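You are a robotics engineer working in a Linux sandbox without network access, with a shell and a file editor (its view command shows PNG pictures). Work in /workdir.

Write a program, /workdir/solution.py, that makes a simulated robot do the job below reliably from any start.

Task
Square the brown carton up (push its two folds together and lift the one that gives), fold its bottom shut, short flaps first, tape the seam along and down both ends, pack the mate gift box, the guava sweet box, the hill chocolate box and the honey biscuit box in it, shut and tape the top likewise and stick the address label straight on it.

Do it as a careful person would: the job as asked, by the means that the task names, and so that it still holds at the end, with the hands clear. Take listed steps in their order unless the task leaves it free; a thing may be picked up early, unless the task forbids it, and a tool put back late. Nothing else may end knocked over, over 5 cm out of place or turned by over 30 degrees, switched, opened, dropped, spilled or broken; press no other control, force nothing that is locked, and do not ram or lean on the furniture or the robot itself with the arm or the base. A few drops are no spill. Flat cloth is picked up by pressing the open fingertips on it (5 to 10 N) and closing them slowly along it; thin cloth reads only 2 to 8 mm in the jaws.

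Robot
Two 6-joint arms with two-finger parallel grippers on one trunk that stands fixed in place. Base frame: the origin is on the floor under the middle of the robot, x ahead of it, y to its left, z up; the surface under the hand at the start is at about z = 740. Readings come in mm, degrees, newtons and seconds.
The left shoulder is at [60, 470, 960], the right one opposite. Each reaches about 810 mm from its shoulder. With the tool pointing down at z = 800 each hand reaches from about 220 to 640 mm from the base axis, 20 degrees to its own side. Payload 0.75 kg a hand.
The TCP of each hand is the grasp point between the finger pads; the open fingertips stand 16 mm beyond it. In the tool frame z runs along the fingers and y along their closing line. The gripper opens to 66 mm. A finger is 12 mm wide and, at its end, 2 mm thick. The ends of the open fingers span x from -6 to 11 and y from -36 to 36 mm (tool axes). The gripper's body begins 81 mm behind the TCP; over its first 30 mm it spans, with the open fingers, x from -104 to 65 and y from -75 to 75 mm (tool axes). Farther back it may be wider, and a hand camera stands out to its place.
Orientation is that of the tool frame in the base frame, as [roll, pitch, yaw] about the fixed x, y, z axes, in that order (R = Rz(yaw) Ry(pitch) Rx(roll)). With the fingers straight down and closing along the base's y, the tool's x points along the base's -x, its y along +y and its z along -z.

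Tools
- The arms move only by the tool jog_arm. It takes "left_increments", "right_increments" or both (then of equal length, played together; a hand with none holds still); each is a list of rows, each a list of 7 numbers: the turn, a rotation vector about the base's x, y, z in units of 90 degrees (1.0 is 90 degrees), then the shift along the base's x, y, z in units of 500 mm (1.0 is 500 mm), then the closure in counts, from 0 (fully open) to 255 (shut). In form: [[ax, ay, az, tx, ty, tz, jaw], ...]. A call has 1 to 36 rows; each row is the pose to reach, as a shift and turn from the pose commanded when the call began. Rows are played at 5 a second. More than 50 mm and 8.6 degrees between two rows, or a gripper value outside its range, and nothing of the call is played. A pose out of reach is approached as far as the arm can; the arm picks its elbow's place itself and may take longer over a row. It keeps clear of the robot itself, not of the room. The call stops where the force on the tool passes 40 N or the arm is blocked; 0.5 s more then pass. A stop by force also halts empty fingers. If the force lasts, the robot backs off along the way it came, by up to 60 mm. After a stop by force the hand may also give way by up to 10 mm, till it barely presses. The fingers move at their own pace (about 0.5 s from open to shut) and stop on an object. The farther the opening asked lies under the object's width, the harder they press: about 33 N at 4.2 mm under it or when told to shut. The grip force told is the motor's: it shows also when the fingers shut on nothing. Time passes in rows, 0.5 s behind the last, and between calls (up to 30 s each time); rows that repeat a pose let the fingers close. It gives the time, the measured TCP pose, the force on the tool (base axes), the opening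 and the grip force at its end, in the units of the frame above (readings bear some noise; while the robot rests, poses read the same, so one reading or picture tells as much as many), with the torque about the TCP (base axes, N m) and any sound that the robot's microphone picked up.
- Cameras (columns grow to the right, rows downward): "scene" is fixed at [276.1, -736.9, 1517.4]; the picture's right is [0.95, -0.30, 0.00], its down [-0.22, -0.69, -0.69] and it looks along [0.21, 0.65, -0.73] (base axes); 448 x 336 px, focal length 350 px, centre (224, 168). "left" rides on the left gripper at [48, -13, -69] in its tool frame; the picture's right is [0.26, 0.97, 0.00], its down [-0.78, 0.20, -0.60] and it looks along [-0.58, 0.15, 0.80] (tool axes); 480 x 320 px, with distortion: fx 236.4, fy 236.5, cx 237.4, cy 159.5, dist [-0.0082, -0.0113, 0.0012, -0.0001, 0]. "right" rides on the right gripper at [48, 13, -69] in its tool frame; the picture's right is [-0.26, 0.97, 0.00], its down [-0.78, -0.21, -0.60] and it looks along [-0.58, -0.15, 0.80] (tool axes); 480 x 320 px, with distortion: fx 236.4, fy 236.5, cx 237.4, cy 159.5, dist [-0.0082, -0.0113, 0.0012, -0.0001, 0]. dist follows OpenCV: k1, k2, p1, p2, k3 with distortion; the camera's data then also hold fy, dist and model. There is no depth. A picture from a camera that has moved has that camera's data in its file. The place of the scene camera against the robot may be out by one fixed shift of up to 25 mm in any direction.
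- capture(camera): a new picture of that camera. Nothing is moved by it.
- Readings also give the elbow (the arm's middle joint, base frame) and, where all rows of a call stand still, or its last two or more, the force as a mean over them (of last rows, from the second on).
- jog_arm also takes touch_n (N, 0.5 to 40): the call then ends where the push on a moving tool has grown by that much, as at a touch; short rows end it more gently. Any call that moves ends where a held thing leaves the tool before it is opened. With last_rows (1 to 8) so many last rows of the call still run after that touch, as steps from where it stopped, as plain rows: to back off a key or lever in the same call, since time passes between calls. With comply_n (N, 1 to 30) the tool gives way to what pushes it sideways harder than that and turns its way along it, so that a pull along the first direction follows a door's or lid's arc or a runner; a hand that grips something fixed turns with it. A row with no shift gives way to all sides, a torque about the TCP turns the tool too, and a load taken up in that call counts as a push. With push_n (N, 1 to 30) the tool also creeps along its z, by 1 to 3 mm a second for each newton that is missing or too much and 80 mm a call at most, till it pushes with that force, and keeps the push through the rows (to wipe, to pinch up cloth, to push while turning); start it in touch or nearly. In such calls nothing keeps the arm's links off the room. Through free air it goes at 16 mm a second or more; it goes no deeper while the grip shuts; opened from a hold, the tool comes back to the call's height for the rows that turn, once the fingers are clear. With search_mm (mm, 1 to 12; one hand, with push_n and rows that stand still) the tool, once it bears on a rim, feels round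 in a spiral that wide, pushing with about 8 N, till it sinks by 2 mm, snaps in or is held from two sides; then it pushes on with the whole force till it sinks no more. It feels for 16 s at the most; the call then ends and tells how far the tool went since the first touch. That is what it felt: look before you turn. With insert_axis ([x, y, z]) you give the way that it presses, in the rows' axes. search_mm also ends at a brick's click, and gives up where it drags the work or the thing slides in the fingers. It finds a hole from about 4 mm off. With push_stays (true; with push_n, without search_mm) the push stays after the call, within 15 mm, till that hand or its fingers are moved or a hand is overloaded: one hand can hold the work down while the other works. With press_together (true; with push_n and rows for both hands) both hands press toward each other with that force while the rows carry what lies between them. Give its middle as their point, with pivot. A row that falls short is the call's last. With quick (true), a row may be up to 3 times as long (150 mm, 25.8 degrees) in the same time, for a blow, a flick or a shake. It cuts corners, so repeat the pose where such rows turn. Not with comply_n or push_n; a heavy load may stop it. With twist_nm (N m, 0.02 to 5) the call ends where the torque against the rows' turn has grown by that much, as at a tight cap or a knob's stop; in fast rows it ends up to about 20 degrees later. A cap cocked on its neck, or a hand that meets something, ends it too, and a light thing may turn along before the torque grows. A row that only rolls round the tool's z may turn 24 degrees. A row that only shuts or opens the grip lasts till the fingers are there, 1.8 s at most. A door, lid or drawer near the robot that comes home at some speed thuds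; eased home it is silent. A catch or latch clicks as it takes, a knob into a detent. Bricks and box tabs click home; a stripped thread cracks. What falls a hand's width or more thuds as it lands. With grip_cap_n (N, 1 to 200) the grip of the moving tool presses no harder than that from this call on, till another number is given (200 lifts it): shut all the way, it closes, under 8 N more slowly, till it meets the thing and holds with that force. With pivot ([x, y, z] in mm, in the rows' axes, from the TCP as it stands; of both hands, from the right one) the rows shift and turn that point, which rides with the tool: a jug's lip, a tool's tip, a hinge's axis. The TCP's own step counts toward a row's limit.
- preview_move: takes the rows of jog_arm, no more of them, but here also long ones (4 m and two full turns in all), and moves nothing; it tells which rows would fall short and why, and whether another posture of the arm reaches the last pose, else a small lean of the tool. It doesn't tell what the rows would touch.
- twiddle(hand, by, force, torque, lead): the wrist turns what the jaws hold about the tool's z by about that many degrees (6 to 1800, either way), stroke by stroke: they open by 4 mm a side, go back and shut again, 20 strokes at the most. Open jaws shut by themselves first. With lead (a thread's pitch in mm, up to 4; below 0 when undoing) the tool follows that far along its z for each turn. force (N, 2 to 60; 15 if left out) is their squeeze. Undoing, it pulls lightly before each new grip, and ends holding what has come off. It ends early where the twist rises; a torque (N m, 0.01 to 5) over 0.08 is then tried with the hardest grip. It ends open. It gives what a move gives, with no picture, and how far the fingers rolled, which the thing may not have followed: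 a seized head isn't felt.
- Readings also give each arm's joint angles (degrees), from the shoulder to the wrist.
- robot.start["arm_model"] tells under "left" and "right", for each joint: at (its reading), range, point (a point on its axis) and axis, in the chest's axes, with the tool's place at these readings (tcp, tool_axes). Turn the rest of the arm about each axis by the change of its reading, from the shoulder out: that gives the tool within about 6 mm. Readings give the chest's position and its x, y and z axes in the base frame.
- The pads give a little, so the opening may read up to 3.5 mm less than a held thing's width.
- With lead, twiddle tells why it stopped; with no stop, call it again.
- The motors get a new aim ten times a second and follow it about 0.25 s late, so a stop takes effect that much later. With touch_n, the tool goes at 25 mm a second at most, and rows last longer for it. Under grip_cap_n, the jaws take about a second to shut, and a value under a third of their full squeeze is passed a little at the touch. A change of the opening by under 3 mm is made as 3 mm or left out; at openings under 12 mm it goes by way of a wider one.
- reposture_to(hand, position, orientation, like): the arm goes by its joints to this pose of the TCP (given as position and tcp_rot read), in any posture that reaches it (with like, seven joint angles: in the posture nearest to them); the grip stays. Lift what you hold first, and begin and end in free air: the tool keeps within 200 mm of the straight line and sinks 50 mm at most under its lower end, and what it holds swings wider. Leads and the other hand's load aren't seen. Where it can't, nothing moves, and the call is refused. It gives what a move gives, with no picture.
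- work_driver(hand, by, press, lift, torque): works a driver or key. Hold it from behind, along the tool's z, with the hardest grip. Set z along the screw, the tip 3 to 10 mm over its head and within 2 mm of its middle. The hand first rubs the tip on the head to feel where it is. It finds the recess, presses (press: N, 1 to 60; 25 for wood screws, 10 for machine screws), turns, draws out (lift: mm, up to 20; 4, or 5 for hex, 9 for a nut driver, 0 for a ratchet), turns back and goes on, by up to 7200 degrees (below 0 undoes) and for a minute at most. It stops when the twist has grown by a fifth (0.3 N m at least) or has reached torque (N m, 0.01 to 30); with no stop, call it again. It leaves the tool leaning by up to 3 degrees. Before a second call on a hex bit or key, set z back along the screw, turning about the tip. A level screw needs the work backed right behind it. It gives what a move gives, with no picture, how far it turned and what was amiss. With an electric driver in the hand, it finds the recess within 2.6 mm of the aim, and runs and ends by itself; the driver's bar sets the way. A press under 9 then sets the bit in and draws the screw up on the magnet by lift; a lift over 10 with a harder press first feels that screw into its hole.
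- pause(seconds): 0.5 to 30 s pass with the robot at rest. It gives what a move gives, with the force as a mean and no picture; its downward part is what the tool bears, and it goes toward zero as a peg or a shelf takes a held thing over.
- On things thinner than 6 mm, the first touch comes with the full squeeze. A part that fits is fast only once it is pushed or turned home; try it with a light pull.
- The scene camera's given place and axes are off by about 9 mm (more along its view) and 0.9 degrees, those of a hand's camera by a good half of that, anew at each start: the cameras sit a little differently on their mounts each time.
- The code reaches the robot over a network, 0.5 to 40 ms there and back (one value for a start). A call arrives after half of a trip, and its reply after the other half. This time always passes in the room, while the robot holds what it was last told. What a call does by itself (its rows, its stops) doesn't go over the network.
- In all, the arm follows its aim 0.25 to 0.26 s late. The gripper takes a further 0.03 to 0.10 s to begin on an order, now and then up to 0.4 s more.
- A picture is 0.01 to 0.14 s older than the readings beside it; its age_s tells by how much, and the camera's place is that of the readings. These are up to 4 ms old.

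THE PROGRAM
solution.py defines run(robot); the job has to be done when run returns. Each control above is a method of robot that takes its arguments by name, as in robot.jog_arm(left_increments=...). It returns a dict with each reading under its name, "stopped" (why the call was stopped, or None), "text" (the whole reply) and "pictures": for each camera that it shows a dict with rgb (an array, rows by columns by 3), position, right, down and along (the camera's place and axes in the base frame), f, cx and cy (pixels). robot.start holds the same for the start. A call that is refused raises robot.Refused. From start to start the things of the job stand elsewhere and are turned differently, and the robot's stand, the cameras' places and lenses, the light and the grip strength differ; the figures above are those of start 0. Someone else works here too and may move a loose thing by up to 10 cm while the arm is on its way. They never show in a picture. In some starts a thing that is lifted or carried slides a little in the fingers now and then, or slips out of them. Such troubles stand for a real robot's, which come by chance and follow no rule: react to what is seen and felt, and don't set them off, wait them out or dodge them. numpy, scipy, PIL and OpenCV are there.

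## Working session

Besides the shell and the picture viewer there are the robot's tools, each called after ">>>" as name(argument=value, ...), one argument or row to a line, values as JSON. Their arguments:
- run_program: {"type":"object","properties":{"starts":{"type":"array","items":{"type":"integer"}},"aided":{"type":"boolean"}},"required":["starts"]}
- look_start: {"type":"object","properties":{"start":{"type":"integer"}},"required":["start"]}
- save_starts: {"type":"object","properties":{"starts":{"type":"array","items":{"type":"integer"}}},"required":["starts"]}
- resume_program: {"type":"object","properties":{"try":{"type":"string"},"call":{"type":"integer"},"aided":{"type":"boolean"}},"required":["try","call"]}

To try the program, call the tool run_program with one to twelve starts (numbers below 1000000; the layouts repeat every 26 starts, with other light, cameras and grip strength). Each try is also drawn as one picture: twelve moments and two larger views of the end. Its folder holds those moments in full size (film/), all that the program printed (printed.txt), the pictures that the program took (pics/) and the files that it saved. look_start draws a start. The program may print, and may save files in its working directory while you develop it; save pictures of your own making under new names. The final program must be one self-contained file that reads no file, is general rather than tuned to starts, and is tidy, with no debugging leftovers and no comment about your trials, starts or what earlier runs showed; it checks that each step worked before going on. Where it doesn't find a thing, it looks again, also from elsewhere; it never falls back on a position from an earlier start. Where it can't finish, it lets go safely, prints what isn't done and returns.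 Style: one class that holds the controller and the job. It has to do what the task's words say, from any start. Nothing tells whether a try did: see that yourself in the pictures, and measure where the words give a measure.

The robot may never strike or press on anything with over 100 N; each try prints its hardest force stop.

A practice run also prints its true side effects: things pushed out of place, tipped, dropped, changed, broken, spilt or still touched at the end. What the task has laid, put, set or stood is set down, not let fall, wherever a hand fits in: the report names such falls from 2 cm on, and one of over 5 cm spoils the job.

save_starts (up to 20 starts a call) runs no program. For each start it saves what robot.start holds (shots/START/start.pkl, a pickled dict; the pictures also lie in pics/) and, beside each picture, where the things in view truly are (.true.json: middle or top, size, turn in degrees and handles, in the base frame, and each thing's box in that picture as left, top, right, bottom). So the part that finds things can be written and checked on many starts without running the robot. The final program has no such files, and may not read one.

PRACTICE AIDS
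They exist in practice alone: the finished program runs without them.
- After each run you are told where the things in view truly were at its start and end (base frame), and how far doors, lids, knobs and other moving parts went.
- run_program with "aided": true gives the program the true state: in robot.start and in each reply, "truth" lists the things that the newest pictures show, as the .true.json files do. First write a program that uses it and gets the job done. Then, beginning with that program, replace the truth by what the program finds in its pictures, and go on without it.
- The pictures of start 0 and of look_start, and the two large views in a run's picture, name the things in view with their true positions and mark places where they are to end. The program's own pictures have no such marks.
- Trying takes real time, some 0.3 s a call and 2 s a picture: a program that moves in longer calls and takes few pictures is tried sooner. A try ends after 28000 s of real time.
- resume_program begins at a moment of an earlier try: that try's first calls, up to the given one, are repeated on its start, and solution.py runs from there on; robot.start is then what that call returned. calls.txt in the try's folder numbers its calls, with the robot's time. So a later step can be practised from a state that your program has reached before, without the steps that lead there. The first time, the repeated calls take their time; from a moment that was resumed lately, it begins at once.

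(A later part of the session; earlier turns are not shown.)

```bash
cd /workdir; cat src/c_see.py src/d_start.py
```

```text
    # Seeing

    def look(self, hand):
        """A picture from a hand's camera, with a mask for each colour."""
        reply = self.robot.capture(camera=hand)
        return self.view_of(hand, reply['pictures'][hand], self.joints(hand), self.read(hand))

    def view_of(self, hand, shot, joints, pose):
        lens = np.array([[shot['f'], 0, shot['cx']], [0, shot.get('fy', shot['f']), shot['cy']], [0, 0, 1]])
        rgb = cv2.undistort(shot['rgb'], lens, vec(*shot.get('dist', [0] * 5))).astype(np.float32)
        view = SimpleNamespace(hand=hand, lens=lens, rgb=rgb, joints=joints, eye=vec(*shot['position']),
                               axes=np.column_stack([shot['right'], shot['down'], shot['along']]))
        fingers = np.zeros(rgb.shape[:2], np.uint8)
        for side in (-1, 1):
            corners = [vec(x * (8 + .325 * d), side * (pose[2] / 2 - 2 + y * (6 + .46 * d)), FINGERTIP + 2 - d)
                       for d in (0, 72) for x in (-1, 1) for y in (0, 1)]
            pixels = self.project(view, corners @ pose[1].T + pose[0], np.zeros(15))
            cv2.fillConvexPoly(fingers, cv2.convexHull(pixels.astype(np.int32)), 1)
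        scene = rgb[..., 1][(fingers == 0) & (rgb.min(2) < 190)]
        smooth = cv2.GaussianBlur(rgb, (0, 0), .7) * np.float32(np.clip(105 / np.median(scene), 1, 2.5))
        light = np.log(smooth + 8)
        tint = light[..., ::2] - light[..., 1:2]
        table = (np.abs(tint - self.table_tint[hand]).max(2) < .13) & (tint.max(2) < -.06) & (smooth[..., 1] > 50)
        if table.mean() > .05:
            self.table_tint[hand] = np.median(tint[table], 0)
        tint = tint - self.table_tint[hand].astype(np.float32)
        nearest = np.argmin([(tint[..., 0] - r) ** 2 + (tint[..., 1] - b) ** 2 for _, r, b in TINTS], 0)
        names = [name for name, _, _ in TINTS]
        nearest[(smooth.max(2) < 13) | (fingers > 0) & (smooth.max(2) < 90)] = names.index('grey')
        masks = {name: (np.array(names) == name)[nearest].astype(np.float32) for name in set(names)}
        masks['white'] = masks['grey'] * (smooth.min(2) > 150)
        masks['hidden'] = cv2.morphologyEx(masks['grey'] - masks['white'], cv2.MORPH_OPEN, np.ones((4, 4)))
        for name, size in ('card', 5), ('white', 7), ('red', 7), ('purple', 7), ('yellow', 7), ('green', 11):
            solid = cv2.medianBlur(masks[name], 3)
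            masks[name] = cv2.morphologyEx(solid, cv2.MORPH_CLOSE, cv2.getStructuringElement(cv2.MORPH_ELLIPSE, (size, size)))
        eye, frame = self.camera(view)
        rays = np.dstack([*np.mgrid[:rgb.shape[0], :rgb.shape[1]][::-1], np.ones(rgb.shape[:2])]) @ (frame @ np.linalg.inv(lens)).T
        floor = (eye[0] - TABLE_EDGE) * rays[..., 2] > (eye[2] - TABLE) * rays[..., 0]
        masks['unclear'] = np.maximum(masks['hidden'], floor)  # the floor has the colour of card
        view.masks = masks
        return view

    def camera(self, view, fault=None):
        """The true place and axes of the camera that took a view."""
        fault = self.fault[view.hand] if fault is None else fault
        read, tool, _ = forward(view.hand, view.joints)
        true, true_tool, _ = forward(view.hand, view.joints + fault[:6])
        eye = true + fault[6:9] + true_tool @ ((view.eye - read) @ tool + fault[9:12])
        return eye, true_tool @ tool.T @ view.axes @ turn(fault[12:])

    def project(self, view, points, fault=None):
        eye, frame = self.camera(view, fault)
        rays = (points - eye) @ frame @ view.lens.T
        return rays[..., :2] / np.maximum(rays[..., 2:], 1)

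    def floor_map(self, views, colour, height):
        """Per cell of the table: 1 where the views show the colour at that height, -1 where another, 0 if hidden."""
        votes, weights = 0, 1e-3
        for view in views:
            pixels = self.project(view, self.cells + Z * height)
            rays = self.cells + Z * height - view.eye
            seen = sample(1 - view.masks['hidden'] * (.7 if colour == 'white' else 1), pixels)
            seen = seen * (rays[..., 2] ** 2 / (rays ** 2).sum(2)) ** 2
            votes, weights = votes + seen * (2 * sample(view.masks[colour], pixels) - 1), weights + seen
        return (votes / (weights + .05)).astype(np.float32)

    def scan(self, views, colour, height, size, yaws, allowed=True):
        """Where a level rectangle of a colour fits best, as (x, y, yaw) and a score up to 1."""
        chart, best = self.floor_map(views, colour, height), (None, -1)
        half = int(np.hypot(*size) / 2 / CELL) + 6
        grid = np.stack(np.mgrid[-half:half + 1, -half:half + 1], -1) * CELL
        for yaw in yaws:
            out = (np.abs(grid @ turn(Z * yaw)[:2, :2]) - vec(*size) / 2).max(2)
            inner, rim = out < 0, (out > 3) & (out < 22)
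            score = cv2.filter2D(chart, -1, (.6 * inner / inner.sum() - .4 * rim / rim.sum()).astype(np.float32),
                                 borderType=cv2.BORDER_CONSTANT) * allowed
            if score.max() > best[1]:
                best = vec(*self.cells[np.unravel_index(score.argmax(), score.shape)][:2], yaw), score.max()
        return best

    def cover(self, views, shape, guess, strides):
        """Shifts a model of card until its silhouettes cover the card in the views."""
        charts = [cv2.resize((2 * v.masks['card'] - 1) * (1 - v.masks['unclear']), None, fx=.25, fy=.25, interpolation=cv2.INTER_AREA)
                  for v in views]

        def score(values):
            total = 0
            for view, chart in zip(views, charts):
                silhouette = np.zeros(chart.shape, np.uint8)
                for corners in np.clip(self.project(view, shape(values)) * 2, -8000, 8000).astype(np.int32):
                    cv2.fillConvexPoly(silhouette, corners, 1, shift=3)
                total += (chart * silhouette).sum()
            return total

        best = vec(*guess)
        for scale, stride in itertools.product((4, 4, 4, 2, 2, 1, 1), np.diag(strides)[np.nonzero(strides)]):
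            best = max((best, best + stride * scale, best - stride * scale), key=score)
        return best

    def edges(self, view, colour, quads, reach):
        """Seeks the colour's edge across the model's outline: which points, their normals and where it was found."""
        face, edge, share, normal = outline(self.project(view, quads), view.rgb.shape)
        if not len(face):
            return None
        start = self.project(view, quads[face, edge] * (1 - share[:, None]) + quads[face, (edge + 1) % 4] * share[:, None])
        steps = np.arange(-reach - 4, reach + 4.1, .5)
        lines = start[:, None] + steps[:, None] * normal[:, None]
        total = np.cumsum(sample(view.masks[colour], lines), 1)
        fall, where = (2 * total[:, 8:-8] - total[:, :-16] - total[:, 16:]) / 8, steps[8:-8] + .25
        best = np.argmax(fall - .25 * np.abs(where) / reach, 1)
        shades = sample(view.rgb, lines)
        slope = np.linalg.norm(shades[:, 2:] - shades[:, :-2], axis=2) ** 3 * (np.abs(steps[1:-1] - where[best, None]) < 1.8)
        found = start + normal * (slope @ steps[1:-1] / (slope.sum(1) + 1e-9))[:, None]
        shown = 1 - view.masks['unclear' if colour == 'card' else 'hidden'] * (colour != 'white')
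        good = (fall.max(1) > .55) & (sample(shown, (found + 4 * normal)[None])[0] > .5)
        open_view = sample(shown, (start + 4 * normal)[None])[0] > .5
        return SimpleNamespace(view=view, face=face[good], edge=edge[good], share=share[good, None],
                               normal=normal[good], found=found[good], expected=(open_view | good).sum())

    def fit(self, views, model, guess, spread, reaches=(14, 8, 4, 3), calibrate=False, play=2):
        """Fits a model, which gives (colour, quads) pairs, to the outlines in the views.

        With `calibrate` the arms' faults are fitted along with it. Returns the values, their
        uncertainty, and the share of the outline in view that agrees within `play` pixels."""
        n = len(guess)
        prior, spread = vec(*guess), vec(*spread)
        values = prior.copy()
        if calibrate:
            prior, spread = np.r_[prior, np.zeros(30)], np.r_[spread, FAULT_SPREAD, FAULT_SPREAD]
            values = np.r_[values, self.fault[LEFT], self.fault[RIGHT]]

        def faults(v):
            return dict(zip(HANDS, v[n:].reshape(2, -1))) if calibrate else self.fault

        def misses(v):
            parts, fault, out = model(v[:n]), faults(v), []
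            for k, m in marks:
                quads = parts[k][1]
                points = quads[m.face, m.edge] * (1 - m.share) + quads[m.face, (m.edge + 1) % 4] * m.share
                out.append(((self.project(m.view, points, fault[m.view.hand]) - m.found) * m.normal).sum(1))
            return np.concatenate(out)

        for reach in reaches:
            marks = [(k, self.edges(view, colour, quads, reach))
                     for view in views for k, (colour, quads) in enumerate(model(values[:n]))]
            marks = [(k, m) for k, m in marks if m]
            if sum(len(m.face) for _, m in marks) < 8:
                return values[:n], spread[:n], 0
            miss = left = misses(values)
            slope = np.array([misses(values + step) - miss for step in np.eye(len(values)) * .02]).T / .02
            for scale in (reach, reach / 2, reach / 4, reach / 4):
                weighted = slope.T / (1 + (left / scale) ** 2) / EDGE_NOISE ** 2
                information = weighted @ slope + np.diag(spread ** -2.0)
                step = -np.linalg.solve(information, weighted @ miss + (values - prior) / spread ** 2)
                left = miss + slope @ step
            values = values + step
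            self.fault = faults(values)
        agree = (np.abs(left) < play).sum() / sum(m.expected for _, m in marks)
        return values[:n], np.sqrt(np.diag(np.linalg.inv(information)))[:n], agree

    # Finding the things

    def survey(self):
        """Finds everything on the table, and learns from these pictures how the arms' readings err."""
        stations = {LEFT: [((290, 260, 1200), (430, 130), 0), ((300, 90, 1120), (400, -110), 60),
                           ((440, 200, 1110), (430, -20), -55), ((330, 330, 1130), (430, 260), -20),
                           ((340, 290, 1130), (270, 250), 0)],
                    RIGHT: [((290, -340, 1220), (430, -270), 0), ((400, -480, 1130), (410, -300), 55),
                            ((330, -190, 1130), (410, -230), -60), ((370, -540, 1130), (460, -520), 10),
                            ((360, -520, 1130), (290, -540), 10)]}
        views = []
        for station in zip(*stations.values()):
            self.travel({h: [watching(h, vec(*eye), vec(*target, TABLE), roll)]
                         for h, (eye, target, roll) in zip(HANDS, station)})
            views += [self.look(h) for h in HANDS]
        self.study(views)

    def study(self, views):
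        x, y = self.cells[..., 0], self.cells[..., 1]
        place, score = self.scan(views[1::2], 'card', 10, (410, 270), range(-135, -44, 5), x > 220)
        if score < .3:
            raise RuntimeError('the flat carton is not to be seen')
        guess = place - 205 * heading(place[2])
        self.flat, _, agree = self.fit(views, lambda v: [('card', flat_shape(*v))], guess, (50, 50, 10),
                                       (32, 20, 12, 6, 4), calibrate=True)
        if agree < .5:
            raise RuntimeError('the flat carton does not look as it should')
        table = cv2.morphologyEx((self.floor_map(views, 'table', 0) > .3).astype(np.uint8), cv2.MORPH_OPEN, np.ones((7, 7)))
        self.tabletop = cv2.fillConvexPoly(np.zeros_like(table), cv2.convexHull(cv2.findNonZero(table)), 1) > 0
        found = {name: self.seek_box(name, views, y > place[1]) for name in BOXES}
        found = {name: box for name, box in found.items() if box is not None}

        def model(v):
            return [('card', flat_shape(*v[:3]))] + [(BOXES[name][0], faces(*block((*w[:2], TABLE), w[2], BOXES[name][1])))
                                                     for name, w in zip(found, v[3:].reshape(-1, 3))]

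        guess = np.r_[self.flat, np.ravel([(*box.foot[:2], box.yaw) for box in found.values()])]
        values = self.fit(views, model, guess, (50, 50, 10) * (len(found) + 1), (6, 4, 3), calibrate=True)[0]
        self.flat = values[:3]
        for name, w in zip(found, values[3:].reshape(-1, 3)):
            self.note_box(name, SimpleNamespace(foot=vec(*w[:2], TABLE), yaw=w[2], size=BOXES[name][1]))
        self.seek_label(views)
        self.seek_gun(views, y < place[1])
        self.floor = self.floor_map(views, 'table', 0) > 0
        for box in found.values():
            self.floor |= np.hypot(x - box.foot[0], y - box.foot[1]) < 75
        self.floor &= self.tabletop
        self.keep_free = self.body(LEFT, self.at_folds(*self.flat_spot(-90))[LEFT])
        self.goal = {h: self.corrected(h, self.aim[h], 1) for h in HANDS}

    def seek_box(self, name, views, region=True, expected=None):
        """Looks for a box on the table: where it is expected, else anywhere, lying flat or on its side."""
        colour, (length, width, height) = BOXES[name]
        best = None, .62
        tries = [(expected.size, 0, (*expected.foot[:2], expected.yaw))] if expected else []
        for size, handicap, place in tries + [((length, width, height), 0, None), ((length, height, width), .12, None)]:
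            if place is None:
                place, score = self.scan(views, colour, size[2], size[:2], range(0, 180, 10), self.tabletop & region)
                if score < .4:
                    continue
            values, doubt, agree = self.fit(views, lambda v: [(colour, faces(*block(v[:3], v[3], size)))],
                                            (*place[:2], TABLE, place[2]), (20, 20, 1.5, 10), play=3)
            if agree - handicap > best[1] and doubt[:2].max() < 6:
                best = SimpleNamespace(foot=vec(*values[:2], TABLE), yaw=values[3], size=size), agree - handicap
            if best[1] > .8:
                break
        return best[0]

    def note_box(self, name, box):
        self.boxes[name], self.obstacles[name] = box, block(box.foot, box.yaw, box.size)

    def see_boxes(self, views):
        """Notes the boxes that have been moved since they were last seen."""
        for name in set(self.boxes) - set(self.packed):
            box = self.seek_box(name, views, self.cells[..., 1] > -200, self.boxes[name])
            if box and norm(box.foot - self.boxes[name].foot) > 12:
                self.note_box(name, box)

    def seek_label(self, views):
        """Looks for the label on its feeder; its yaw points from its free end into the feeder."""
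        place, score = self.scan(views, 'white', LABEL_HEIGHT, LABEL, range(-60, 61, 6),
                                 self.tabletop & (self.cells[..., 1] > self.flat[1] - 60))
        if score < .4:
            return False
        self.label = self.fit(views, lambda v: [('white', faces(*block((*v[:2], TABLE), v[2], (*LABEL, LABEL_HEIGHT)))[:1])],
                              place, (20, 20, 10), (8, 4, 3))[0]
        self.note_label()
        return True

    def note_label(self):
        foot, yaw = vec(*self.label[:2], TABLE), self.label[2]
        self.obstacles['feeder'] = block(foot + 26 * heading(yaw), yaw, (122, 120, LABEL_HEIGHT + 1))
        self.obstacles['label'] = block(foot + (LABEL_HEIGHT - 4) * Z, yaw, (*LABEL, 8))

    def seek_gun(self, views, region=True):
        """Looks for the tape gun on the table, by the red of its handle and hub."""
        handle, score = self.scan(views, 'red', 42, (116, 24), range(-90, 90, 6), self.tabletop & region)
        if score < .35:
            return False
        chart = self.floor_map(views, 'red', 56) * self.tabletop

        def hub_seen(place):
            hub = place + turn(Z * place[2]) @ HUB
            return chart[np.linalg.norm(self.cells[..., :2] - hub[:2], axis=2) < 34].sum()

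        guess = max((vec(*handle[:2], yaw) + turn(Z * yaw) @ vec(93, 17, 0) for yaw in (handle[2], handle[2] + 180)), key=hub_seen)
        values, _, agree = self.fit(views, lambda v: [('red', gun_shape(vec(*v[:2], TABLE + 29), turn(Z * v[2])))],
                                    guess, (25, 25, 10), (16, 8, 4, 3))
        if agree < .55:
            return False
        self.gun = values
        self.obstacles['gun'] = block((*values[:2], TABLE), values[2], (307, 125, 58))
        return True

    def search(self, hand, what, seek, near):
        """Looks from further and further places round `near` until seek(views) succeeds."""
        views = []
        for offset in (0, 0), (0, 160), (0, -160), (130, 0), (-130, -60), (-130, 120):
            target = vec(*(near[:2] + offset), TABLE)
            toward = unit((SHOULDER[hand] - target) * (1, 1, 0))
            poses = [watching(hand, target + toward * back + Z * 400, target) for back in range(40, 400, 40)]
            poses = [p for p in poses if leeway(hand, p) > 5]
            if poses:
                self.repose(hand, poses[0], False)
                views.append(self.look(hand))
                if seek(views):
                    return
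        raise RuntimeError(f'the {what} is not to be seen')

    # The boxes

    def box_grip(self, box, end, lean, offset=0, tilt=0):
        """The open jaws astride a box, with the camera toward one of its ends."""
        way = heading(box.yaw) * end
        height = max(box.size[2] - 18, 6 + OPEN / 2 * sin(abs(tilt)))
        return tips_at(box.foot + way * offset + Z * height, turn(way * tilt) @ leaning(way, (way, lean)), OPEN)

    def free_grip(self, hand, blocks, *grip, tilts=(0, 9, -9, 17, -17)):
        """Such a grip that the hand can reach, tilted sideways as little as it must be; else None."""
        for tilt in tilts:
            pose = self.box_grip(*grip, tilt)
            if (all(leeway(hand, p) > 3 for p in (pose, backed(pose, 50), raised(pose)))
                    and all(clearance(self.body(hand, p), blocks) > 4 for p in (pose, backed(pose, 50)))):
                return pose
        return None

    def packing_ends(self, name, box):
        """The ends of a box with which the left hand can take it as it must for packing."""
        blocks = self.blocks(name, 'table', 'carton') + [block((*PACK_SPOT[:2], TABLE), PACK_SPOT[2], (200, 265, 195))]
        return [end for end in (1, -1) if self.free_grip(LEFT, blocks, box, end, *STACKS[name][1:])]

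    def well_placed(self, name, box):
        shape = block(box.foot, box.yaw, box.size)
        return (faces(*shape)[..., 1].min() > max(105, self.flat[1] + 60) and clearance(self.keep_free, [shape]) > 14
                and bool(self.packing_ends(name, box)))

    def parking_plan(self, name, hand, suits, span):
        """A grip on a box, a free spot in a span of y that suits it, and the pose there."""
        box, blocks = self.boxes[name], self.blocks(name, 'table')
        grips = [(end, lean) for lean in (0, 15, -15, 28, -25, 38) for end in (1, -1)
                 if self.free_grip(hand, blocks, box, end, lean, 0)][:3]
        rim = np.array([(a, b, 0) for a in np.linspace(-.5, .5, 5) for b in (-.5, 0, .5)]) * box.size
        floor = cv2.erode(self.floor.astype(np.uint8), np.ones((7, 7)))
        spots = sorted(itertools.product(range(240, 640, 15), range(*span, 15), range(0, 180, 15)),
                       key=lambda s: s[1] + .5 * abs(s[0] - 340) + .4 * abs(s[2] - 90))
        for gap, (x, y, yaw) in itertools.product((34, 24), spots if grips else ()):
            points = rim @ turn(Z * yaw).T + (x, y, TABLE + 10)
            cells = np.round((points - self.cells[0, 0])[:, :2] / CELL).astype(int)
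            if (norm(vec(x, y, 0) - SHOULDER[hand] * (1, 1, 0)) > 720 or clearance(points, blocks) < gap
                    or not floor[tuple(np.minimum(cells, np.array(floor.shape) - 1).T)].all()):
                continue
            spot = SimpleNamespace(foot=vec(x, y, TABLE), yaw=yaw, size=box.size)
            for (end, lean), way in itertools.product(grips, (1, -1)) if suits(spot) else ():
                if place := self.free_grip(hand, blocks, spot, way, lean, 0, tilts=[0] if hand == LEFT else (0, 12, -12)):
                    return end, lean, spot, shifted(place, 0, 0)
        return None

    def find_box(self, name, hand=LEFT):
        def seek(views):
            box = self.seek_box(name, views, self.cells[..., 1] > -330)
            if box:
                self.note_box(name, box)
            return box

        self.search(hand, name, seek, self.boxes[name].foot if name in self.boxes else vec(400, 150, TABLE))

    def take_box(self, hand, name, end, lean, offset=0):
        """Looks closely at a box and grips it. Returns False if it has to be planned anew."""
        box, blocks = self.boxes[name], self.blocks(name, 'table')
        grip = self.free_grip(hand, blocks, box, end, lean, offset) or self.box_grip(box, end, lean, offset)
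        stations = [shifted(backed(grip, back), grip[1][:, 0] * aside + up * Z) for back, aside, up in ((105, 22, 0), (75, 0, 0), (40, 0, 45))]
        self.travel({hand: [max(stations, key=lambda p: min(leeway(hand, p), clearance(self.body(hand, p), blocks) - 5, 3))]})
        seen = self.seek_box(name, [self.look(hand)], np.linalg.norm(self.cells - box.foot, axis=2) < 150, box)
        if not seen:
            self.find_box(name, hand)
            return False
        seen.yaw = box.yaw + wrap(seen.yaw - box.yaw, 180)
        self.note_box(name, seen)
        if norm(seen.foot - box.foot) > 14 or abs(seen.yaw - box.yaw) > 10 or seen.size != box.size:
            return False
        twist = turn(Z * (seen.yaw - box.yaw))
        grip = seen.foot + twist @ (grip[0] - box.foot), twist @ grip[1], OPEN
        self.go(hand, backed(grip, 36))
        self.settle([hand])
        self.go(hand, grip, step=15)
        if self.lag(hand) @ grip[1][:, 2] < 9:
            self.grip([hand], 0, grip_cap_n=14)
            if self.holds(hand, box.size[1]):
                upright = self.box_grip(seen, end, lean, offset)
                corners = faces(*self.obstacles.pop(name)).reshape(-1, 3)
                self.load[hand] = (corners - upright[0]) @ upright[1]
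                return True
        self.go(hand, grip, backed(grip, 70), step=20, grip_cap_n=200)
        return False

    def carried(self, hand, name, stop):
        """Whether the box is still in the hand; if not, it is looked for where it fell."""
        if not stop and self.holds(hand, self.boxes[name].size[1]):
            return True
        self.load[hand] = np.zeros((0, 3))
        self.boxes[name].foot = vec(*self.tips(hand)[:2], TABLE)
        self.go(hand, backed(self.goal[hand], 40, OPEN), grip_cap_n=200)
        self.find_box(name, hand)
        return False

    def put_box(self, hand):
        self.grip([hand], OPEN, grip_cap_n=200)
        self.load[hand] = np.zeros((0, 3))

    def park(self, name, relay):
        """Tries to move a box out of the carton's way or, as a relay, to where the left hand reaches it well.

        Returns False if there is no way to."""
        def handy(spot):
            return any(self.free_grip(LEFT, self.blocks(name, 'table'), spot, end, 0, 0) for end in (1, -1))

        hand = RIGHT if relay else LEFT
        plan = (self.parking_plan(name, hand, handy, (-90, 200)) if relay else
                self.parking_plan(name, hand, lambda spot: self.well_placed(name, spot), (150, 460)))
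        if not plan:
            return False
        end, lean, spot, place = plan
        other = LEFT if relay else RIGHT
        if relay or self.goal[RIGHT][0][1] > -250:
            self.travel({other: [shifted(self.resting(other), -SIDE[other] * 120 * Y)]})
        if self.take_box(hand, name, end, lean):
            stop = self.travel({hand: [raised(self.goal[hand]), raised(place)]}, step=55, swing=14, hold=0)
            if self.carried(hand, name, stop) and self.carried(hand, name, self.go(hand, shifted(place, -2 * Z), step=20)):
                self.put_box(hand)
                self.go(hand, backed(place, 60, OPEN))
                self.note_box(name, spot)
        return True

    def make_room(self):
        """Moves the boxes that lie where the carton will be worked on; returns whether there were any to move."""
        for name in BOXES:
            if name not in self.boxes:
                self.find_box(name)
        for moves in range(14):
            astray = sorted((n for n in BOXES if not self.well_placed(n, self.boxes[n])), key=lambda n: -self.boxes[n].foot[1])
            if not any(self.park(name, relay) for relay in (False, True) for name in astray):
                break
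        if min(box.foot[1] for box in self.boxes.values()) < 120:
            raise RuntimeError('a box is in the way and cannot be moved')
        return moves > 0
```

```bash
cd /workdir; cat src/e_open.py src/f_flaps.py
```

```text
    # Opening the carton

    def overview(self):
        self.travel({h: [self.resting(h)] for h in HANDS})
        views = [self.look(h) for h in HANDS]
        self.see_boxes(views[:1])
        return views

    def find_card(self, views, shape, guesses, strides, spread):
        """Fits a model of the carton; looks again from higher up if the views do not bear it out."""
        for rise in (0, 50, 95):
            if rise:
                self.travel({h: [shifted(self.resting(h), vec(-.3, -SIDE[h] * .5, 1) * rise)] for h in HANDS})
                views = [self.look(h) for h in HANDS]
            best = None, .5
            for guess, share in itertools.product(guesses, (1, 0)):
                start = self.cover(views, lambda v: shape(*v), guess, np.multiply(strides, share))
                values, _, agree = self.fit(views, lambda v: [('card', shape(*v))], start, spread, (10, 6, 4) if share else (24, 14, 8, 4))
                best = max(best, (values, agree), key=lambda fit: fit[1])
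                if agree > .7:
                    break
            if best[0] is not None:
                return best[0]
        raise RuntimeError('the carton is not to be seen as it should be')

    def see_flat(self, views):
        self.flat = self.find_card(views, flat_shape, [(*self.flat, 0)], (8, 8, 2, 0), (30, 30, 10, 10))[:3]

    def see_tube(self, views, guesses):
        self.tube = self.find_card(views, tube_shape, guesses, (8, 8, 2, 4), (30, 30, 10, 20))
        corners = tube_shape(*self.tube).reshape(-1, 3)
        self.obstacles['carton'] = block((*corners.mean(0)[:2], TABLE), self.tube[2],
                                         (np.ptp(corners @ heading(self.tube[2])), 275, np.ptp(corners[:, 2])))

    def at_fold(self, hand, point, yaw, opening=OPEN, lean=17):
        """A hand that leans away from the flat carton, with its lower fingertip at a point."""
        out = heading(yaw) * SIDE[hand]
        return tips_at(point, leaning(-heading(yaw + 90), (out, lean)), opening, -SIDE[hand])

    def at_folds(self, x, y, yaw, heights=(TABLE, TABLE)):
        """Both hands with a fingertip just outside a fold."""
        return {LEFT: self.at_fold(LEFT, vec(x, y, heights[0]) - 14 * heading(yaw), yaw, 0, 42),
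                RIGHT: self.at_fold(RIGHT, vec(x, y, heights[1]) + 424 * heading(yaw), yaw)}

    def flat_cost(self, x, y, yaw):
        """How ill a place of the flat carton suits the work on it."""
        fold, u, w = vec(x, y, TABLE + 5), heading(yaw), heading(yaw + 90)
        rim = np.array([fold + u * a + w * b + Z * max(z, -a) for a in range(-75, 421, 25) for b in range(-138, 139, 46) for z in (0, 70)])
        blocks = self.blocks('table', 'carton', *BOXES)
        gaps = [clearance(rim, blocks) - 14] + [clearance(self.body(*hand), blocks) - 8 for hand in self.at_folds(x, y, yaw).items()]
        gaps += [x - 355, 435 - x, y + 112, 3 * (8 - abs(yaw + 90))]
        return (abs(x - 395) + abs(y + 10) + abs(yaw + 90)) / 10 - 4 * sum(min(0, gap) for gap in gaps)

    def flat_spot(self, yaw):
        return vec(*min(itertools.product(range(360, 500, 7), range(-105, 56, 10), [yaw]), key=lambda s: self.flat_cost(*s)))

    def on_flat(self, hand, place, distance, lean):
        """Shut fingers on the flat carton, at a distance from its left fold, leaning toward their shoulder."""
        point = vec(*place[:2], TABLE + 12) + heading(place[2]) * distance
        return tips_at(point, leaning(-X, (unit((SHOULDER[hand] - point) * (1, 1, 0)), lean)), 0)

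    def drag_flat(self, holds, spot):
        self.travel({LEFT: [self.resting(LEFT)]} | {h: [shifted(self.on_flat(h, self.flat, *holds[h]), 70 * Z)] for h in holds})
        self.move({h: [shifted(self.on_flat(h, self.flat, *holds[h]), -5 * Z)] for h in holds}, step=20, hold=1)
        press = {h: vec(-6, 0, self.tips(h)[2] - TABLE - 12 - 7) for h in holds}
        self.move({h: [shifted(self.on_flat(h, self.flat + (spot - self.flat) * k, *holds[h]), press[h]) for k in (0, .35, .7, 1.06)]
                   for h in holds}, step=18, swing=4, hold=1)
        self.move({h: [shifted(self.pose(h), 50 * Z, 0)] for h in holds})
        self.flat = spot

    def place_flat(self):
        """Brings the flat carton to where both hands reach its folds freely; only two hands can turn it."""
        for attempt in range(8):
            self.see_flat(self.overview())
            spot = self.flat_spot(-90)
            lean = next((a for a in range(10, 45, 3) if all(leeway(LEFT, shifted(self.on_flat(LEFT, place, 45, a), up * Z)) > 3
                                                            for place in (self.flat, spot) for up in (0, 70))), None)
            spot = spot if lean else self.flat_spot(self.flat[2])
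            in_place = (self.flat_cost(*self.flat) < self.flat_cost(*spot) + 12 + 6 * attempt
                        or norm((spot - self.flat) * (1, 1, 3)) < 14 + 4 * attempt)
            self.keep_free = self.body(LEFT, self.at_folds(*(self.flat if in_place else spot))[LEFT])
            if self.make_room():
                continue
            if in_place:
                return
            self.drag_flat({LEFT: (45, lean), RIGHT: (320, 10)} if lean else {RIGHT: (205, 0)}, spot)

    def pinch_folds(self, lift):
        """Sets a fingertip of each hand against a fold. Returns the carton's right foot, or None if that fails.

        The folds only give if they are pushed on the line between the two sheets, `lift` over the table."""
        def poses(*heights):
            return {h: [self.at_folds(*self.flat, z)[h] for z in heights] for h in HANDS}

        self.travel(poses((TABLE + 75,) * 2))
        before = self.flat
        self.see_flat([self.look(h) for h in HANDS])
        u = heading(self.flat[2])
        if abs((self.flat - before)[:2] @ u[:2]) > 11 or norm(self.flat - before) > 35:
            return None
        self.move(poses((TABLE + 22,) * 2, (TABLE + 4,) * 2), step=18)
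        self.feel_down(HANDS)
        floor = vec(*(self.tips(h, -SIDE[h])[2] for h in HANDS))
        if floor.max() < TABLE + 20:
            self.move(poses(floor + (-4, lift)))
            self.settle([RIGHT], 1.5, 3)
            for push in (40, 10, 8, 8):
                self.go(RIGHT, shifted(self.goal[RIGHT], -push * u), step=10)
                if self.lag(RIGHT) @ -u > 12:
                    return vec(*self.tips(RIGHT, -1)[:2], floor[1] + 4) - 2 * HALF_WIDTH * u
        self.move({h: [shifted(self.pose(h), 70 * Z)] for h in HANDS})
        return None

    def swing_wall(self, foot, *arc, opening=OPEN, on_top=False, **options):
        """Leads the right hand round the carton's right foot, through (angle, push, press, lean).

        Its outer fingertip follows the fold; with `on_top`, its inner one follows the upper wall."""
        u = heading(self.flat[2])
        foot = foot + on_top * (4 * Z - 46 * u)
        return self.go(RIGHT, *(tips_at(foot + 2 * HALF_WIDTH * (u * cos(angle) + Z * sin(angle)) - push * u - press * Z,
                                        leaning(np.cross(u, Z), (u, lean)), opening, 1 if on_top else -1)
                                for angle, push, press, lean in arc), **options)

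    def raise_fold(self, foot):
        """Lifts the right fold, pushes till it gives and takes the walls upright. Returns the right foot, or None."""
        u, stop, span = heading(self.flat[2]), self.tips(LEFT), norm(self.tips(RIGHT, -1) - self.tips(LEFT))
        self.swing_wall(foot, (2, 16, 0, 17), (9, 18, 0, 17), step=8)
        for push in (36, 48):
            stopped = self.swing_wall(foot, *((a, p, 0, 17) for a, p in ((9, push), (9, push), (10, push), (19, 30), (29, 22))), step=8, hold=1)
            if norm(self.tips(RIGHT, -1) - self.tips(LEFT)) < span - 7 and self.lag(RIGHT) @ -u > 5:
                self.swing_wall(foot, *((a, 10 - a / 10, 3, 17) for a in (36, 46, 56, 66, 76, 85)), opening=46, step=14)
                if norm(self.lag(RIGHT)) < 30:
                    return foot + ((self.tips(LEFT) - stop) @ u) * u
                break
            if stopped or self.lag(RIGHT) @ -u < 5:
                break
        self.swing_wall(foot, (28, -8, 0, 17), (2, -26, 0, 17), (2, -40, -80, 17), step=20)
        self.go(LEFT, shifted(self.goal[LEFT], 70 * Z - 30 * u))
        return None

    def bend_walls(self, foot):
        """Takes the upright walls well over, as they spring back.

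        First the inner fingertip holds the upper wall, so that the outer one can get behind the right wall."""
        u = heading(self.flat[2])
        self.swing_wall(foot, (86, 0, 4, 4), (86, 0, 6, -6), opening=46, on_top=True, step=10, hold=1)
        press = np.clip(12 + self.lag(RIGHT)[2], 0, 12)
        self.swing_wall(foot, (86, 0, press, -4), (86, 0, press, 6), (86, 0, press, 18), on_top=True, step=10)
        self.go(LEFT, shifted(self.goal[LEFT], 60 * Z - 45 * u), shifted(self.goal[LEFT], 190 * Z - 150 * u), step=40)
        self.swing_wall(foot, *((a, 4, press, 18) for a in (98, 109, 119, 127, 135, 135)), on_top=True, step=15)
        self.obstacles['carton'] = block((*(foot - 90 * u)[:2], TABLE), self.flat[2], (320, 275, 172))
        self.swing_wall(foot, *((a, 0, press - up, 18) for a, up in ((122, 4), (108, 6), (94, 8), (80, 12), (68, 30), (68, 90))), on_top=True, step=20)

    def square_up(self):
        for lift in (10, 8, 12, 10, 7, 10):
            self.place_flat()
            foot = self.pinch_folds(lift)
            foot = None if foot is None else self.raise_fold(foot)
            if foot is None:
                continue
            self.bend_walls(foot)
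            left_foot = foot - 2 * HALF_LENGTH * heading(self.flat[2])
            self.see_tube(self.overview(), [(*left_foot[:2], self.flat[2], angle) for angle in (70, 35, 3)])
            if self.tube[3] > 55:
                return
            del self.obstacles['carton']
            if self.tube[3] > 12:
                break
            self.flat = self.tube[:3]
        raise RuntimeError('the carton does not open')

    def hanging(self, hinge, yaw, tip, opening=0):
        """The right hand on the long flap by which the opened carton is tipped upright."""
        axis, side, out = (turn(Z * yaw) @ turn(Y * tip)).T
        way = axis * cos(20) + side * sin(20)
        return hinge - 64 * axis - 10 * side, axes(way, np.cross(way, out)), opening

    def stand_up(self):
        """Takes the opened carton by its upper bottom flap and stands it bottom up."""
        for _ in range(3):
            x, y, yaw, angle = self.tube
            u, yaw = heading(yaw), yaw + 90
            wall = 2 * HALF_WIDTH * (u * cos(angle) + Z * sin(angle))
            hinge = vec(x, y, TABLE + 3) + HALF_LENGTH * u + wall - WALL / 2 * heading(yaw)
            self.travel({RIGHT: [backed(self.hanging(hinge + up * Z, yaw, 12, OPEN), 52) for up in (110, -12)]}, step=60)
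            self.go(RIGHT, self.hanging(hinge - 6 * Z, yaw, 7, OPEN), step=20)
            self.go(RIGHT, self.hanging(hinge - 2 * Z, yaw, 4), hold=4)
            if self.holds(RIGHT, 4, 2.2):
                break
            self.go(RIGHT, *(backed(self.hanging(hinge + up * Z, yaw, 12, OPEN), 52) for up in (-12, 110)))
            self.see_tube(self.overview(), [self.tube])
        else:
            raise RuntimeError('the flap is not to be gripped')
        to_middle = HALF_WIDTH * vec(-sin(angle), cos(angle), 0)
        start, end = vec(440, -135, 990) + to_middle, vec(*BOTTOM_SPOT[:2], 975)
        way = [self.hanging(vec(x, hinge[1] + (-135 - hinge[1]) * tip / 90, z), yaw * (1 - tip / 90), tip)
               for x, z, tip in ((hinge[0] - 5, 960, 10), (365, 1000, 35), (400, 1000, 65), (440, 990, 90))]
        for share in np.linspace(.125, 1, 8):
            yaw = (BOTTOM_SPOT[2] - 180) * share
            way.append(self.hanging(start + (end - start) * share - turn(Z * yaw) @ to_middle, yaw, 90))
        self.go(RIGHT, *way, shifted(way[-1], -30 * Z), step=24, swing=7.5, hold=3)
        self.settle([RIGHT], tries=1)
        self.go(RIGHT, shifted(way[-1], -51 * Z), step=8, hold=1)
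        self.grip([RIGHT], 40)
        self.go(RIGHT, backed(self.goal[RIGHT], 70))
        self.note_carton(TABLE + 2 * FLAP + WALL - 86, (*BOTTOM_SPOT, angle - 90, 0, 0, 0, 0))
        self.see_carton(self.overview())

    # The flaps

    def note_carton(self, rim, values):
        """`values` are those of carton_shape: place, shear and the flaps' angles."""
        self.carton = SimpleNamespace(rim=rim, place=vec(*values[:3]), shear=values[3], flaps=vec(*values[4:]))
        size = 2 * HALF_WIDTH + 6, 2 * HALF_LENGTH + 6 + 2 * HALF_WIDTH * abs(sin(values[3])), rim - TABLE + FLAP * cos(min(values[4:]))
        self.obstacles['carton'] = block((*values[:2], TABLE), values[2], size)

    def see_carton(self, views, flaps=None):
        """Finds the standing carton, with its flaps near the given angles, or as they were."""
        c = self.carton
        self.note_carton(c.rim, self.find_card(views, lambda *v: carton_shape(c.rim, *v), [(*c.place, c.shear, *(flaps or c.flaps))],
                                               (8, 8, 2, 0, 0, 0, 0, 0), (30, 30, 10, 8, 8, 8, 8, 8)))

    def frame(self, place=None):
        """The middle of the carton's rim, and its axes along and across."""
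        x, y, yaw = self.carton.place if place is None else place
        return vec(x, y, self.carton.rim), heading(yaw + 90), heading(yaw)

    def on_flap(self, hinge, out, angle, radius, tool, opening):
        """The outer fingertip on a flap that is folded in by an angle."""
        point = hinge + radius * (Z * cos(angle) - out * sin(angle)) + 2 * (out * cos(angle) + Z * sin(angle))
        return tips_at(point, tool, opening, np.sign(tool[:, 1] @ out))

    def on_short_flap(self, hand, angle, opening, place=None, shear=0, lean=17, radius=None):
        """The left hand works the near short flap and the right hand the far one."""
        middle, along, across = self.frame(place)
        end, across = -SIDE[hand], turn(Z * shear) @ across
        out = end * np.cross(Z, across)
        tool = leaning(end * across, (end * across, lean - min(angle, 84) / 12), (out, min(angle / 2, 45)))
        hinge = middle + end * HALF_LENGTH * along - 4 * Z - 12 * across
        return self.on_flap(hinge, out, angle, radius or 66 - min(angle, 100) / 10, tool, opening)

    def fold_short_flaps(self, spot):
        """Squares the carton by its short flaps and folds them in; the hands stay on them."""
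        for _ in range(3):
            c = self.carton
            pinch = {h: next(p for p in (self.on_short_flap(h, 0, 4, None, c.shear, lean) for lean in range(17, 42, 3))
                             if leeway(h, backed(p, 45)) > 3) for h in HANDS}
            self.travel({h: [backed(pinch[h], 48, OPEN)] for h in HANDS})
            self.move({h: [shifted(pinch[h], 0, OPEN)] for h in HANDS}, step=20)
            self.grip(HANDS, 0)
            if all(self.holds(h, 4, 2.2) for h in HANDS):
                break
            self.move({h: [shifted(pinch[h], 0, OPEN), backed(pinch[h], 48, OPEN)] for h in HANDS})
            self.see_carton(self.overview())
        else:
            raise RuntimeError('the short flaps are not to be gripped')
        self.move({h: [shifted(self.on_short_flap(h, 0, 4, c.place + (spot - c.place) * k, c.shear + (2 - c.shear) * k), 0, 0)
                       for k in (.25, .5, .75, 1)] for h in HANDS}, step=15, swing=4, hold=1)
        self.note_carton(c.rim, (*spot, 0, 0, 0, 0, 0))
        wipe = (8, 12), (16, 18), (24, 24), (34, 30), (46, 36), (60, 40), (75, 36), (90, 28), (100, 20)
        if not self.follow({h: [self.on_short_flap(h, *w) for w in wipe] for h in HANDS}):
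            raise RuntimeError('the short flaps do not fold')

    def wedged(self, distance, up, lean, opening):
        """The right hand over the seam, by its far fingertip."""
        middle, along, across = self.frame()
        tool = leaning(-across, (-across, 13), (-along, lean))
        return tips_at(middle + distance * along + up * Z, tool, opening, np.sign(tool[:, 1] @ -along))

    def on_long_flap(self, hand, *way):
        """The side of the shut fingers on a long flap's edge, through (angle, press).

        A push on the flap's face would slide the carton. The left hand works the back flap."""
        middle, along, across = self.frame()
        out, (distance, slant), poses = -SIDE[hand] * across, {LEFT: (95, 27), RIGHT: (-10, 0)}[hand], []
        for angle, press in way:
            tool = leaning(out, (out, np.interp(angle, (20, 90), (83, 55))), (along, slant))
            edge = middle + distance * along + (HALF_WIDTH + 1 - FLAP * sin(angle)) * out + FLAP * cos(angle) * Z
            poses.append((edge - press * Z - tool @ vec(12, 0, 1), tool, 0))
        return poses

    def trap_short_flaps(self):
        """Holds both short flaps down with the outsides of the right fingers until the back flap lies over them."""
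        self.drop_lead(*HANDS)
        wedge = (-62, -14, 38, 20), (-48, -16, 26, 24), (-34, -21, 16, 40), (-28, -27, 7, OPEN)
        self.move({LEFT: [self.on_short_flap(LEFT, 104, 0, radius=r) for r in (50, 46, 46, 46)],
                   RIGHT: [self.wedged(*a) for a in wedge]}, step=12)
        self.settle([RIGHT], tries=1)
        self.go(LEFT, shifted(self.on_short_flap(LEFT, 80, 0, radius=46), 40 * Z + 25 * self.frame()[1]),
                *self.on_long_flap(LEFT, (50, -75), (0, -22)), swing=8)
        self.go(LEFT, *self.on_long_flap(LEFT, (0, 22), (15, 22), (30, 20), (45, 17), (57, 15)), step=10)
        self.go(RIGHT, self.wedged(-20, -27, 3, 40), self.wedged(-10, 70, 0, 20), *self.on_long_flap(RIGHT, (45, -70), (0, -22)), swing=8)

    def fold_long_flaps(self):
        """Creases each long flap flat; they spring half way back, and keep the short ones down."""
        self.trap_short_flaps()
        down, up = ((70, 14), (82, 14), (92, 18), (92, 18)), ((72, 0), (52, -8), (45, -45))
        self.move({LEFT: self.on_long_flap(LEFT, *down, *up),
                   RIGHT: self.on_long_flap(RIGHT, (0, -10), (0, 5), (0, 22), (10, 22), (20, 22), (30, 20), (45, 17))}, step=12)
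        self.go(RIGHT, *self.on_long_flap(RIGHT, (57, 15), *down, *up), step=12)
        self.note_carton(self.carton.rim, (*self.carton.place, 0, 88, 88, 50, 50))
        self.see_carton(self.overview())
        if self.carton.flaps[2:].min() < 30:
            raise RuntimeError('the long flaps do not fold')
```

```bash
cd /workdir; cat src/h_pack.py src/i_label.py src/z_tail.py; cat solution.py; cat tp.sh sq.sh gm.py
```

```text
    # Turning the carton over and packing it

    def at_walls(self, *way, gap=0, squeeze=0):
        """Both hands' fingertips at the long walls, through (place, height, roll, lean)."""
        ways = {h: [] for h in HANDS}
        for hand, ((x, y, yaw), z, roll, lean) in itertools.product(HANDS, way):
            out, up = -SIDE[hand] * heading(yaw), turn(heading(yaw) * roll) @ Z
            point = vec(x, y, z) + (HALF_WIDTH + 3 + 6 * abs(sin(lean)) + gap) * out
            ways[hand].append(pressing(hand, tips_at(point, axes(-out * cos(lean) - up * sin(lean), up), OPEN), -squeeze * out))
        return ways

    def carry(self, *way):
        """Squeezes the carton between both hands, takes it along a way and lets go.

        The fingertips only hold while they stand square to the walls."""
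        self.move(self.at_walls(way[0], gap=16), step=25)
        self.move(self.at_walls(way[0], squeeze=3), step=12)
        for stage in way:
            stop = self.move(self.at_walls(stage, squeeze=17), step=15, swing=7)
            if stop or norm(self.tips(LEFT) - self.tips(RIGHT)) < 2 * HALF_WIDTH - 15:
                raise RuntimeError('the carton has slipped')
        self.move(self.at_walls(way[-1], gap=16), step=12)

    def turn_over(self):
        """Rolls the carton onto its end and on onto its taped bottom."""
        if self.make_room():
            self.see_carton(self.overview())

        def spot(place, ahead):
            return place + vec(*heading(place[2] - 90)[:2], 0) * ahead

        start, end = spot(self.carton.place, 20), vec(*TURN_SPOT)
        self.travel(self.at_walls((start, 935, 0, 14), gap=55))
        grip = [(start, 905, 0, 4)]
        if clearance(self.body(LEFT, self.at_walls(*grip, gap=16)[LEFT][0]), self.blocks('carton')) < 6:
            grip = [(start, 911, 0, 12), (spot(end, 20), 907, 0, 5)]
        self.carry(*grip, (grip[-1][0], 935, 0, 2), (spot(end, 45), 972, -30, 0), (spot(end, 15), 968, -60, 0),
                   (end, 930, -90, 0), (end, 882, -90, 0))
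        start, end = spot(end, 54), spot(vec(*PACK_SPOT), -14)
        self.carry((start, 884, -90, 0), (start, 915, -100, 0), (start, 925, -135, 0), (end, 890, -180, -4),
                   (end, 840, -180, -8), (end, 821, -180, -20))
        self.move(self.at_walls((end, 900, -180, -30), gap=70))
        self.note_carton(TABLE + WALL + 3, (*PACK_SPOT, 0, 0, 0, 0, 0))
        self.see_carton(self.overview())

    def in_carton(self, name, end, height, tilt=0):
        """The left hand with a box whose underside is at a height over its stack's place."""
        middle, along, _ = self.frame()
        distance, lean, offset = STACKS[name]
        box = SimpleNamespace(foot=vec(*(middle + distance * along)[:2], height), yaw=yaw_of(along), size=self.boxes[name].size)
        position, tool, _ = self.box_grip(box, 1, lean, offset)
        return position, turn(along * tilt) @ tool, 0

    def pack_box(self, name):
        """Tries to set a box on its stack in the carton; returns whether it lies there."""
        ends = self.packing_ends(name, self.boxes[name])
        if not ends:
            if not self.park(name, False):
                raise RuntimeError(f'the {name} is out of reach')
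            return False
        end = min(ends, key=lambda e: abs(wrap(yaw_of(heading(self.boxes[name].yaw) * e) - 175)))
        if not self.take_box(LEFT, name, end, *STACKS[name][1:]):
            return False
        height = TABLE + 7 + sum(self.boxes[n].size[2] for n in self.packed if STACKS[n] == STACKS[name])
        over = self.carton.rim + FLAP + 20
        tilt = next((a for a in (0, 6, 12) if leeway(LEFT, self.in_carton(name, 1, over, a)) > 4), 18)
        if not self.carried(LEFT, name, self.travel({LEFT: [raised(self.goal[LEFT]), self.in_carton(name, 1, over, tilt)]}, step=55, swing=14)):
            return False
        self.go(LEFT, self.in_carton(name, 1, over - 70, tilt / 2), self.in_carton(name, 1, over - 110), step=22)
        self.settle([LEFT])
        self.go(LEFT, self.in_carton(name, 1, height - 3), step=14, hold=1)
        if self.lag(LEFT)[2] < -20:
            raise RuntimeError(f'the {name} does not go into the carton')
        self.put_box(LEFT)
        self.go(LEFT, *(shifted(self.in_carton(name, 1, z, a), 0, OPEN) for z, a in ((over - 110, 0), (over - 70, tilt / 2), (over, tilt))))
        return True

    def pack(self):
        for name in BOXES:
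            if not any(self.pack_box(name) for _ in range(6)):
                raise RuntimeError(f'the {name} is not to be packed')
            self.packed.append(name)
        self.see_carton(self.overview())

    # The label

    def at_label(self, middle, yaw, slant, opening, back=0):
        """The left jaws on the free end of a level label, which they come at from the side by `slant`."""
        way = heading(yaw - slant)
        point = middle - 45 * heading(yaw) + 18 * heading(yaw + 90) - back * way
        return tips_at(point, axes(way * cos(20) - Z * sin(20), np.cross(way, Z)), opening)

    def on_top(self, distance, up, opening):
        """The right fingertips on the label."""
        middle, along, across = self.frame()
        return tips_at(middle + distance * along + 40 * across + (up + 2) * Z, leaning(-Z, (-across, 29)), opening)

    def take_label(self):
        """Peels the label off its feeder; returns the slant at which it is held."""
        self.search(LEFT, 'label', self.seek_label, vec(600, 100, TABLE) if self.label is None else self.label)
        middle, yaw = vec(*self.label[:2], TABLE + LABEL_HEIGHT), self.label[2]
        slant = next((a for a in (55, 62, 70, 78) if leeway(LEFT, self.at_label(middle, yaw, a, 0), True) > 6), 55)
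        self.repose(LEFT, self.at_label(middle + 60 * Z, yaw, slant, 32, 70), True)
        self.go(LEFT, self.at_label(middle, yaw, slant, 32, 45))
        self.settle([LEFT], 1.5)
        self.go(LEFT, self.at_label(middle, yaw, slant, 32), step=12)
        self.settle([LEFT], 1.5, 1)
        self.grip([LEFT], 0)
        self.go(LEFT, *(self.at_label(middle - back * heading(yaw) + up * Z, yaw, slant, 0)
                        for back, up in ((10, 20), (20, 50), (40, 90), (80, 160))), step=12)
        return slant

    def see_label(self, views, middle, yaw, droop):
        """How far the label's middle and yaw are from those given; None if it is not seen near them."""
        guess = vec(*(middle - LABEL[0] / 2 * heading(yaw)), yaw, droop)
        values, _, agree = self.fit(views, lambda v: [('white', label_shape(*v))], guess, (15, 15, 2, 10, 1 + droop / 5), (16, 10, 6, 4))
        shift = values[:3] + LABEL[0] / 2 * heading(values[3]) - middle
        return (shift * (1, 1, 0), values[3] - yaw) if agree > .35 else None

    def stick_label(self):
        """Lays the label on the back flap, its hanging end first, and smooths it down by spreading the right fingers."""
        def over(distance, up, opening=0, back=0):
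            return self.at_label(spot + distance * along + up * Z, yaw, slant, opening, back)

        middle, along, across = self.frame()
        spot, yaw = middle + 42 * across + 2 * Z, yaw_of(-along)
        for _ in range(3):
            slant = self.take_label()
            self.move({LEFT: [over(-12, 150), over(-12, 95)],
                       RIGHT: [self.resting(RIGHT), watching(RIGHT, middle - 110 * across + 330 * Z, spot + 60 * Z)]})
            self.settle([LEFT], 1.5)
            if miss := self.see_label([self.look(RIGHT)], spot - 12 * along + 95 * Z, yaw, 58):
                break
            self.go(LEFT, over(-12, 150, OPEN, 60))
        else:
            raise RuntimeError('the label does not come off its feeder')
        spot, yaw = spot - miss[0] * (norm(miss[0]) > 7), yaw - miss[1] * (abs(miss[1]) > 3)
        self.go(LEFT, over(-10, 45), over(0, 12), step=9)
        self.travel({RIGHT: [self.on_top(-24, 70, 4)]})
        self.go(RIGHT, self.on_top(-24, 20, 4), self.on_top(-24, -5, 4), step=14)
        self.go(RIGHT, self.on_top(-24, -5, 60), hold=2)
        self.go(LEFT, over(0, 12, 14), over(0, 12, 14, 40), step=8)
        self.go(LEFT, over(0, 70, 14, 110))
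        self.go(RIGHT, self.on_top(-24, 15, 60), self.on_top(0, 15, 4), self.on_top(22, 15, 4), self.on_top(22, -5, 4), step=14, hold=1)
        self.go(RIGHT, self.on_top(22, -5, 60), hold=2)
        self.go(RIGHT, self.on_top(22, 80, 60))
        self.repose(LEFT, self.resting(LEFT), False)
        views = self.overview()
        self.see_carton(views)
        middle, along, across = self.frame()
        miss = self.see_label(views, middle + 42 * across + 2 * Z, yaw_of(-along), 0)
        if not miss or abs(miss[1]) > 8:
            raise RuntimeError('the label does not lie straight on the carton')

    # The whole job

    def steps(self):
        def shut(side, spot, tab):
            return [(f'fold the short {side} flaps', lambda: self.fold_short_flaps(spot)),
                    (f'fold the long {side} flaps', self.fold_long_flaps), (f'tape the {side}', lambda: self.tape(tab))]

        return [('find the things', self.survey), ('make room', self.make_room), ('square the carton up', self.square_up),
                ('stand it up', self.stand_up), *shut('bottom', BOTTOM_SPOT, 60), ('turn it over', self.turn_over),
                ('pack the boxes', self.pack), *shut('top', TOP_SPOT, 47), ('stick the label on', self.stick_label)]

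    def let_go(self):
        """Sets down what the hands hold, and draws them back."""
        if self.gun_home is not None and self.has_gun():
            self.put_gun()
        for hand in HANDS:
            if len(self.load[hand]):
                position, tool, _ = self.pose(hand)
                self.go(hand, shifted(self.goal[hand], (TABLE - (self.load[hand] @ tool.T + position)[:, 2].min()) * Z), step=10, touch_n=12)
        self.grip(HANDS, OPEN)
        self.move({h: [shifted(backed(self.pose(h), 50), 60 * Z, OPEN)] for h in HANDS})

    def run(self):
        steps = self.steps()
        for k, (_, step) in enumerate(steps):
            try:
                step()
            except (RuntimeError, self.robot.Refused) as trouble:
                print(f'Stopped: {trouble}. Not done: ' + ', '.join(name for name, _ in steps[k:]) + '.')
                with contextlib.suppress(RuntimeError, self.robot.Refused):
                    self.let_go()
                return
        print('The carton is packed, taped and labelled.')


def run(robot):
    CartonJob(robot).run()
import sys; sys.path.insert(0,'/workdir'); from devrun import *
VAR=[(74,26,-25),(98,20,-47),(98,28,-47),(98,36,-47),(74,38,-25),(90,52,-47)]
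class T(Dev):
    def tape(s,tab):
        s.take_gun(vec(450,-520,TABLE)); s.gun_home=s.gun
        s.bring_gun(s.rolling(-175,30,86,-60),s.astride(75)); s.go(LEFT,s.astride(40),s.astride(-14),step=15)
        s.roll((-160,-10,86),step=30)
        for tilt,press,low in VAR:
            s.roll((-156,low,tilt),step=25); a=s.gunlog()
            h=s.roll((press-136,low,tilt,6),hold=2); b=s.gunlog()
            h+='|'+s.roll((press-136,low+30,tilt,6),step=6); c=s.gunlog()
            say(tilt,press,h,'lw %.0f'%leeway(RIGHT,s.goal[RIGHT]),'\n ',b,'\n ',c)
            if 'rip' in h: return
            s.roll((-156,low+30,tilt),step=25)
def run(robot): main(robot,src=90,first=6,last=6,cls=T)
# tp.sh RUN_START first last : tape log, one line per call
python3 lg.py $1 $2 $3 | grep -A1 "lay_tape" | grep -v "^--" | sed 's/.*>\?lay_tape:\([0-9]*\)[^ ]* /L\1 /; s/ T .*roller/  R/; s/ T front.*//; s/ w 2[0-9.]*//' | awk '/^  R/{printf "%s", $0; next} {printf "\n%s", $0}' | grep -v '^$' | cut -c1-${4:-170}; echo
python3 lg.py $1 $2 $3 | sed 's/ mate \[.*//; s/ \(guava\|hill\|honey\) \[.*//; s/ \(bbf\|lbf\|fbf\|rbf\|bw\|rw\) -\?[0-9]*//g; s/stopped in row \([0-9]*\) (\([a-z]*\) hand): the force on the tool passed its limit at \([0-9]*\) N.*/STOP r\1 \2 \3/; s/square_up:[0-9]*>//; s/place_flat:[0-9]*>//' | grep -v 'seek_box\|look left\|look right\|overview' | awk '/^ T /{if($0==last)next; last=$0} {print}' | cut -c1-${4:-190}
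import sys,pickle,numpy as np,re
from job import *
np.set_printoptions(precision=2,suppress=True,linewidth=200)
a=sys.argv[1].split('_'); d='runs/%03d_start%s/'%(int(a[0]),a[1]); f=open(d+'rec.pkl','rb'); R=[]
while True:
    try: R.append(pickle.load(f))
    except EOFError: break
L={int(m.group(1)):l for l in open(d+'log.txt') if (m:=re.match(r'#(\d+) t',l))}
B=np.array([heading(157),heading(67),Z])
for h,n,cmd,q,F,M,r in R:
    if h=='right' and int(sys.argv[2])<=n<=int(sys.argv[3]) and 'roll' in L[n]:
        print(n,re.search(r'(\d+)>roll',L[n]).group(1),'M',B@M,'F',(B@F).round(),re.search(r' w (\S+)',L[n]).group(1),*re.findall('heard[^\']*',L[n]))
```

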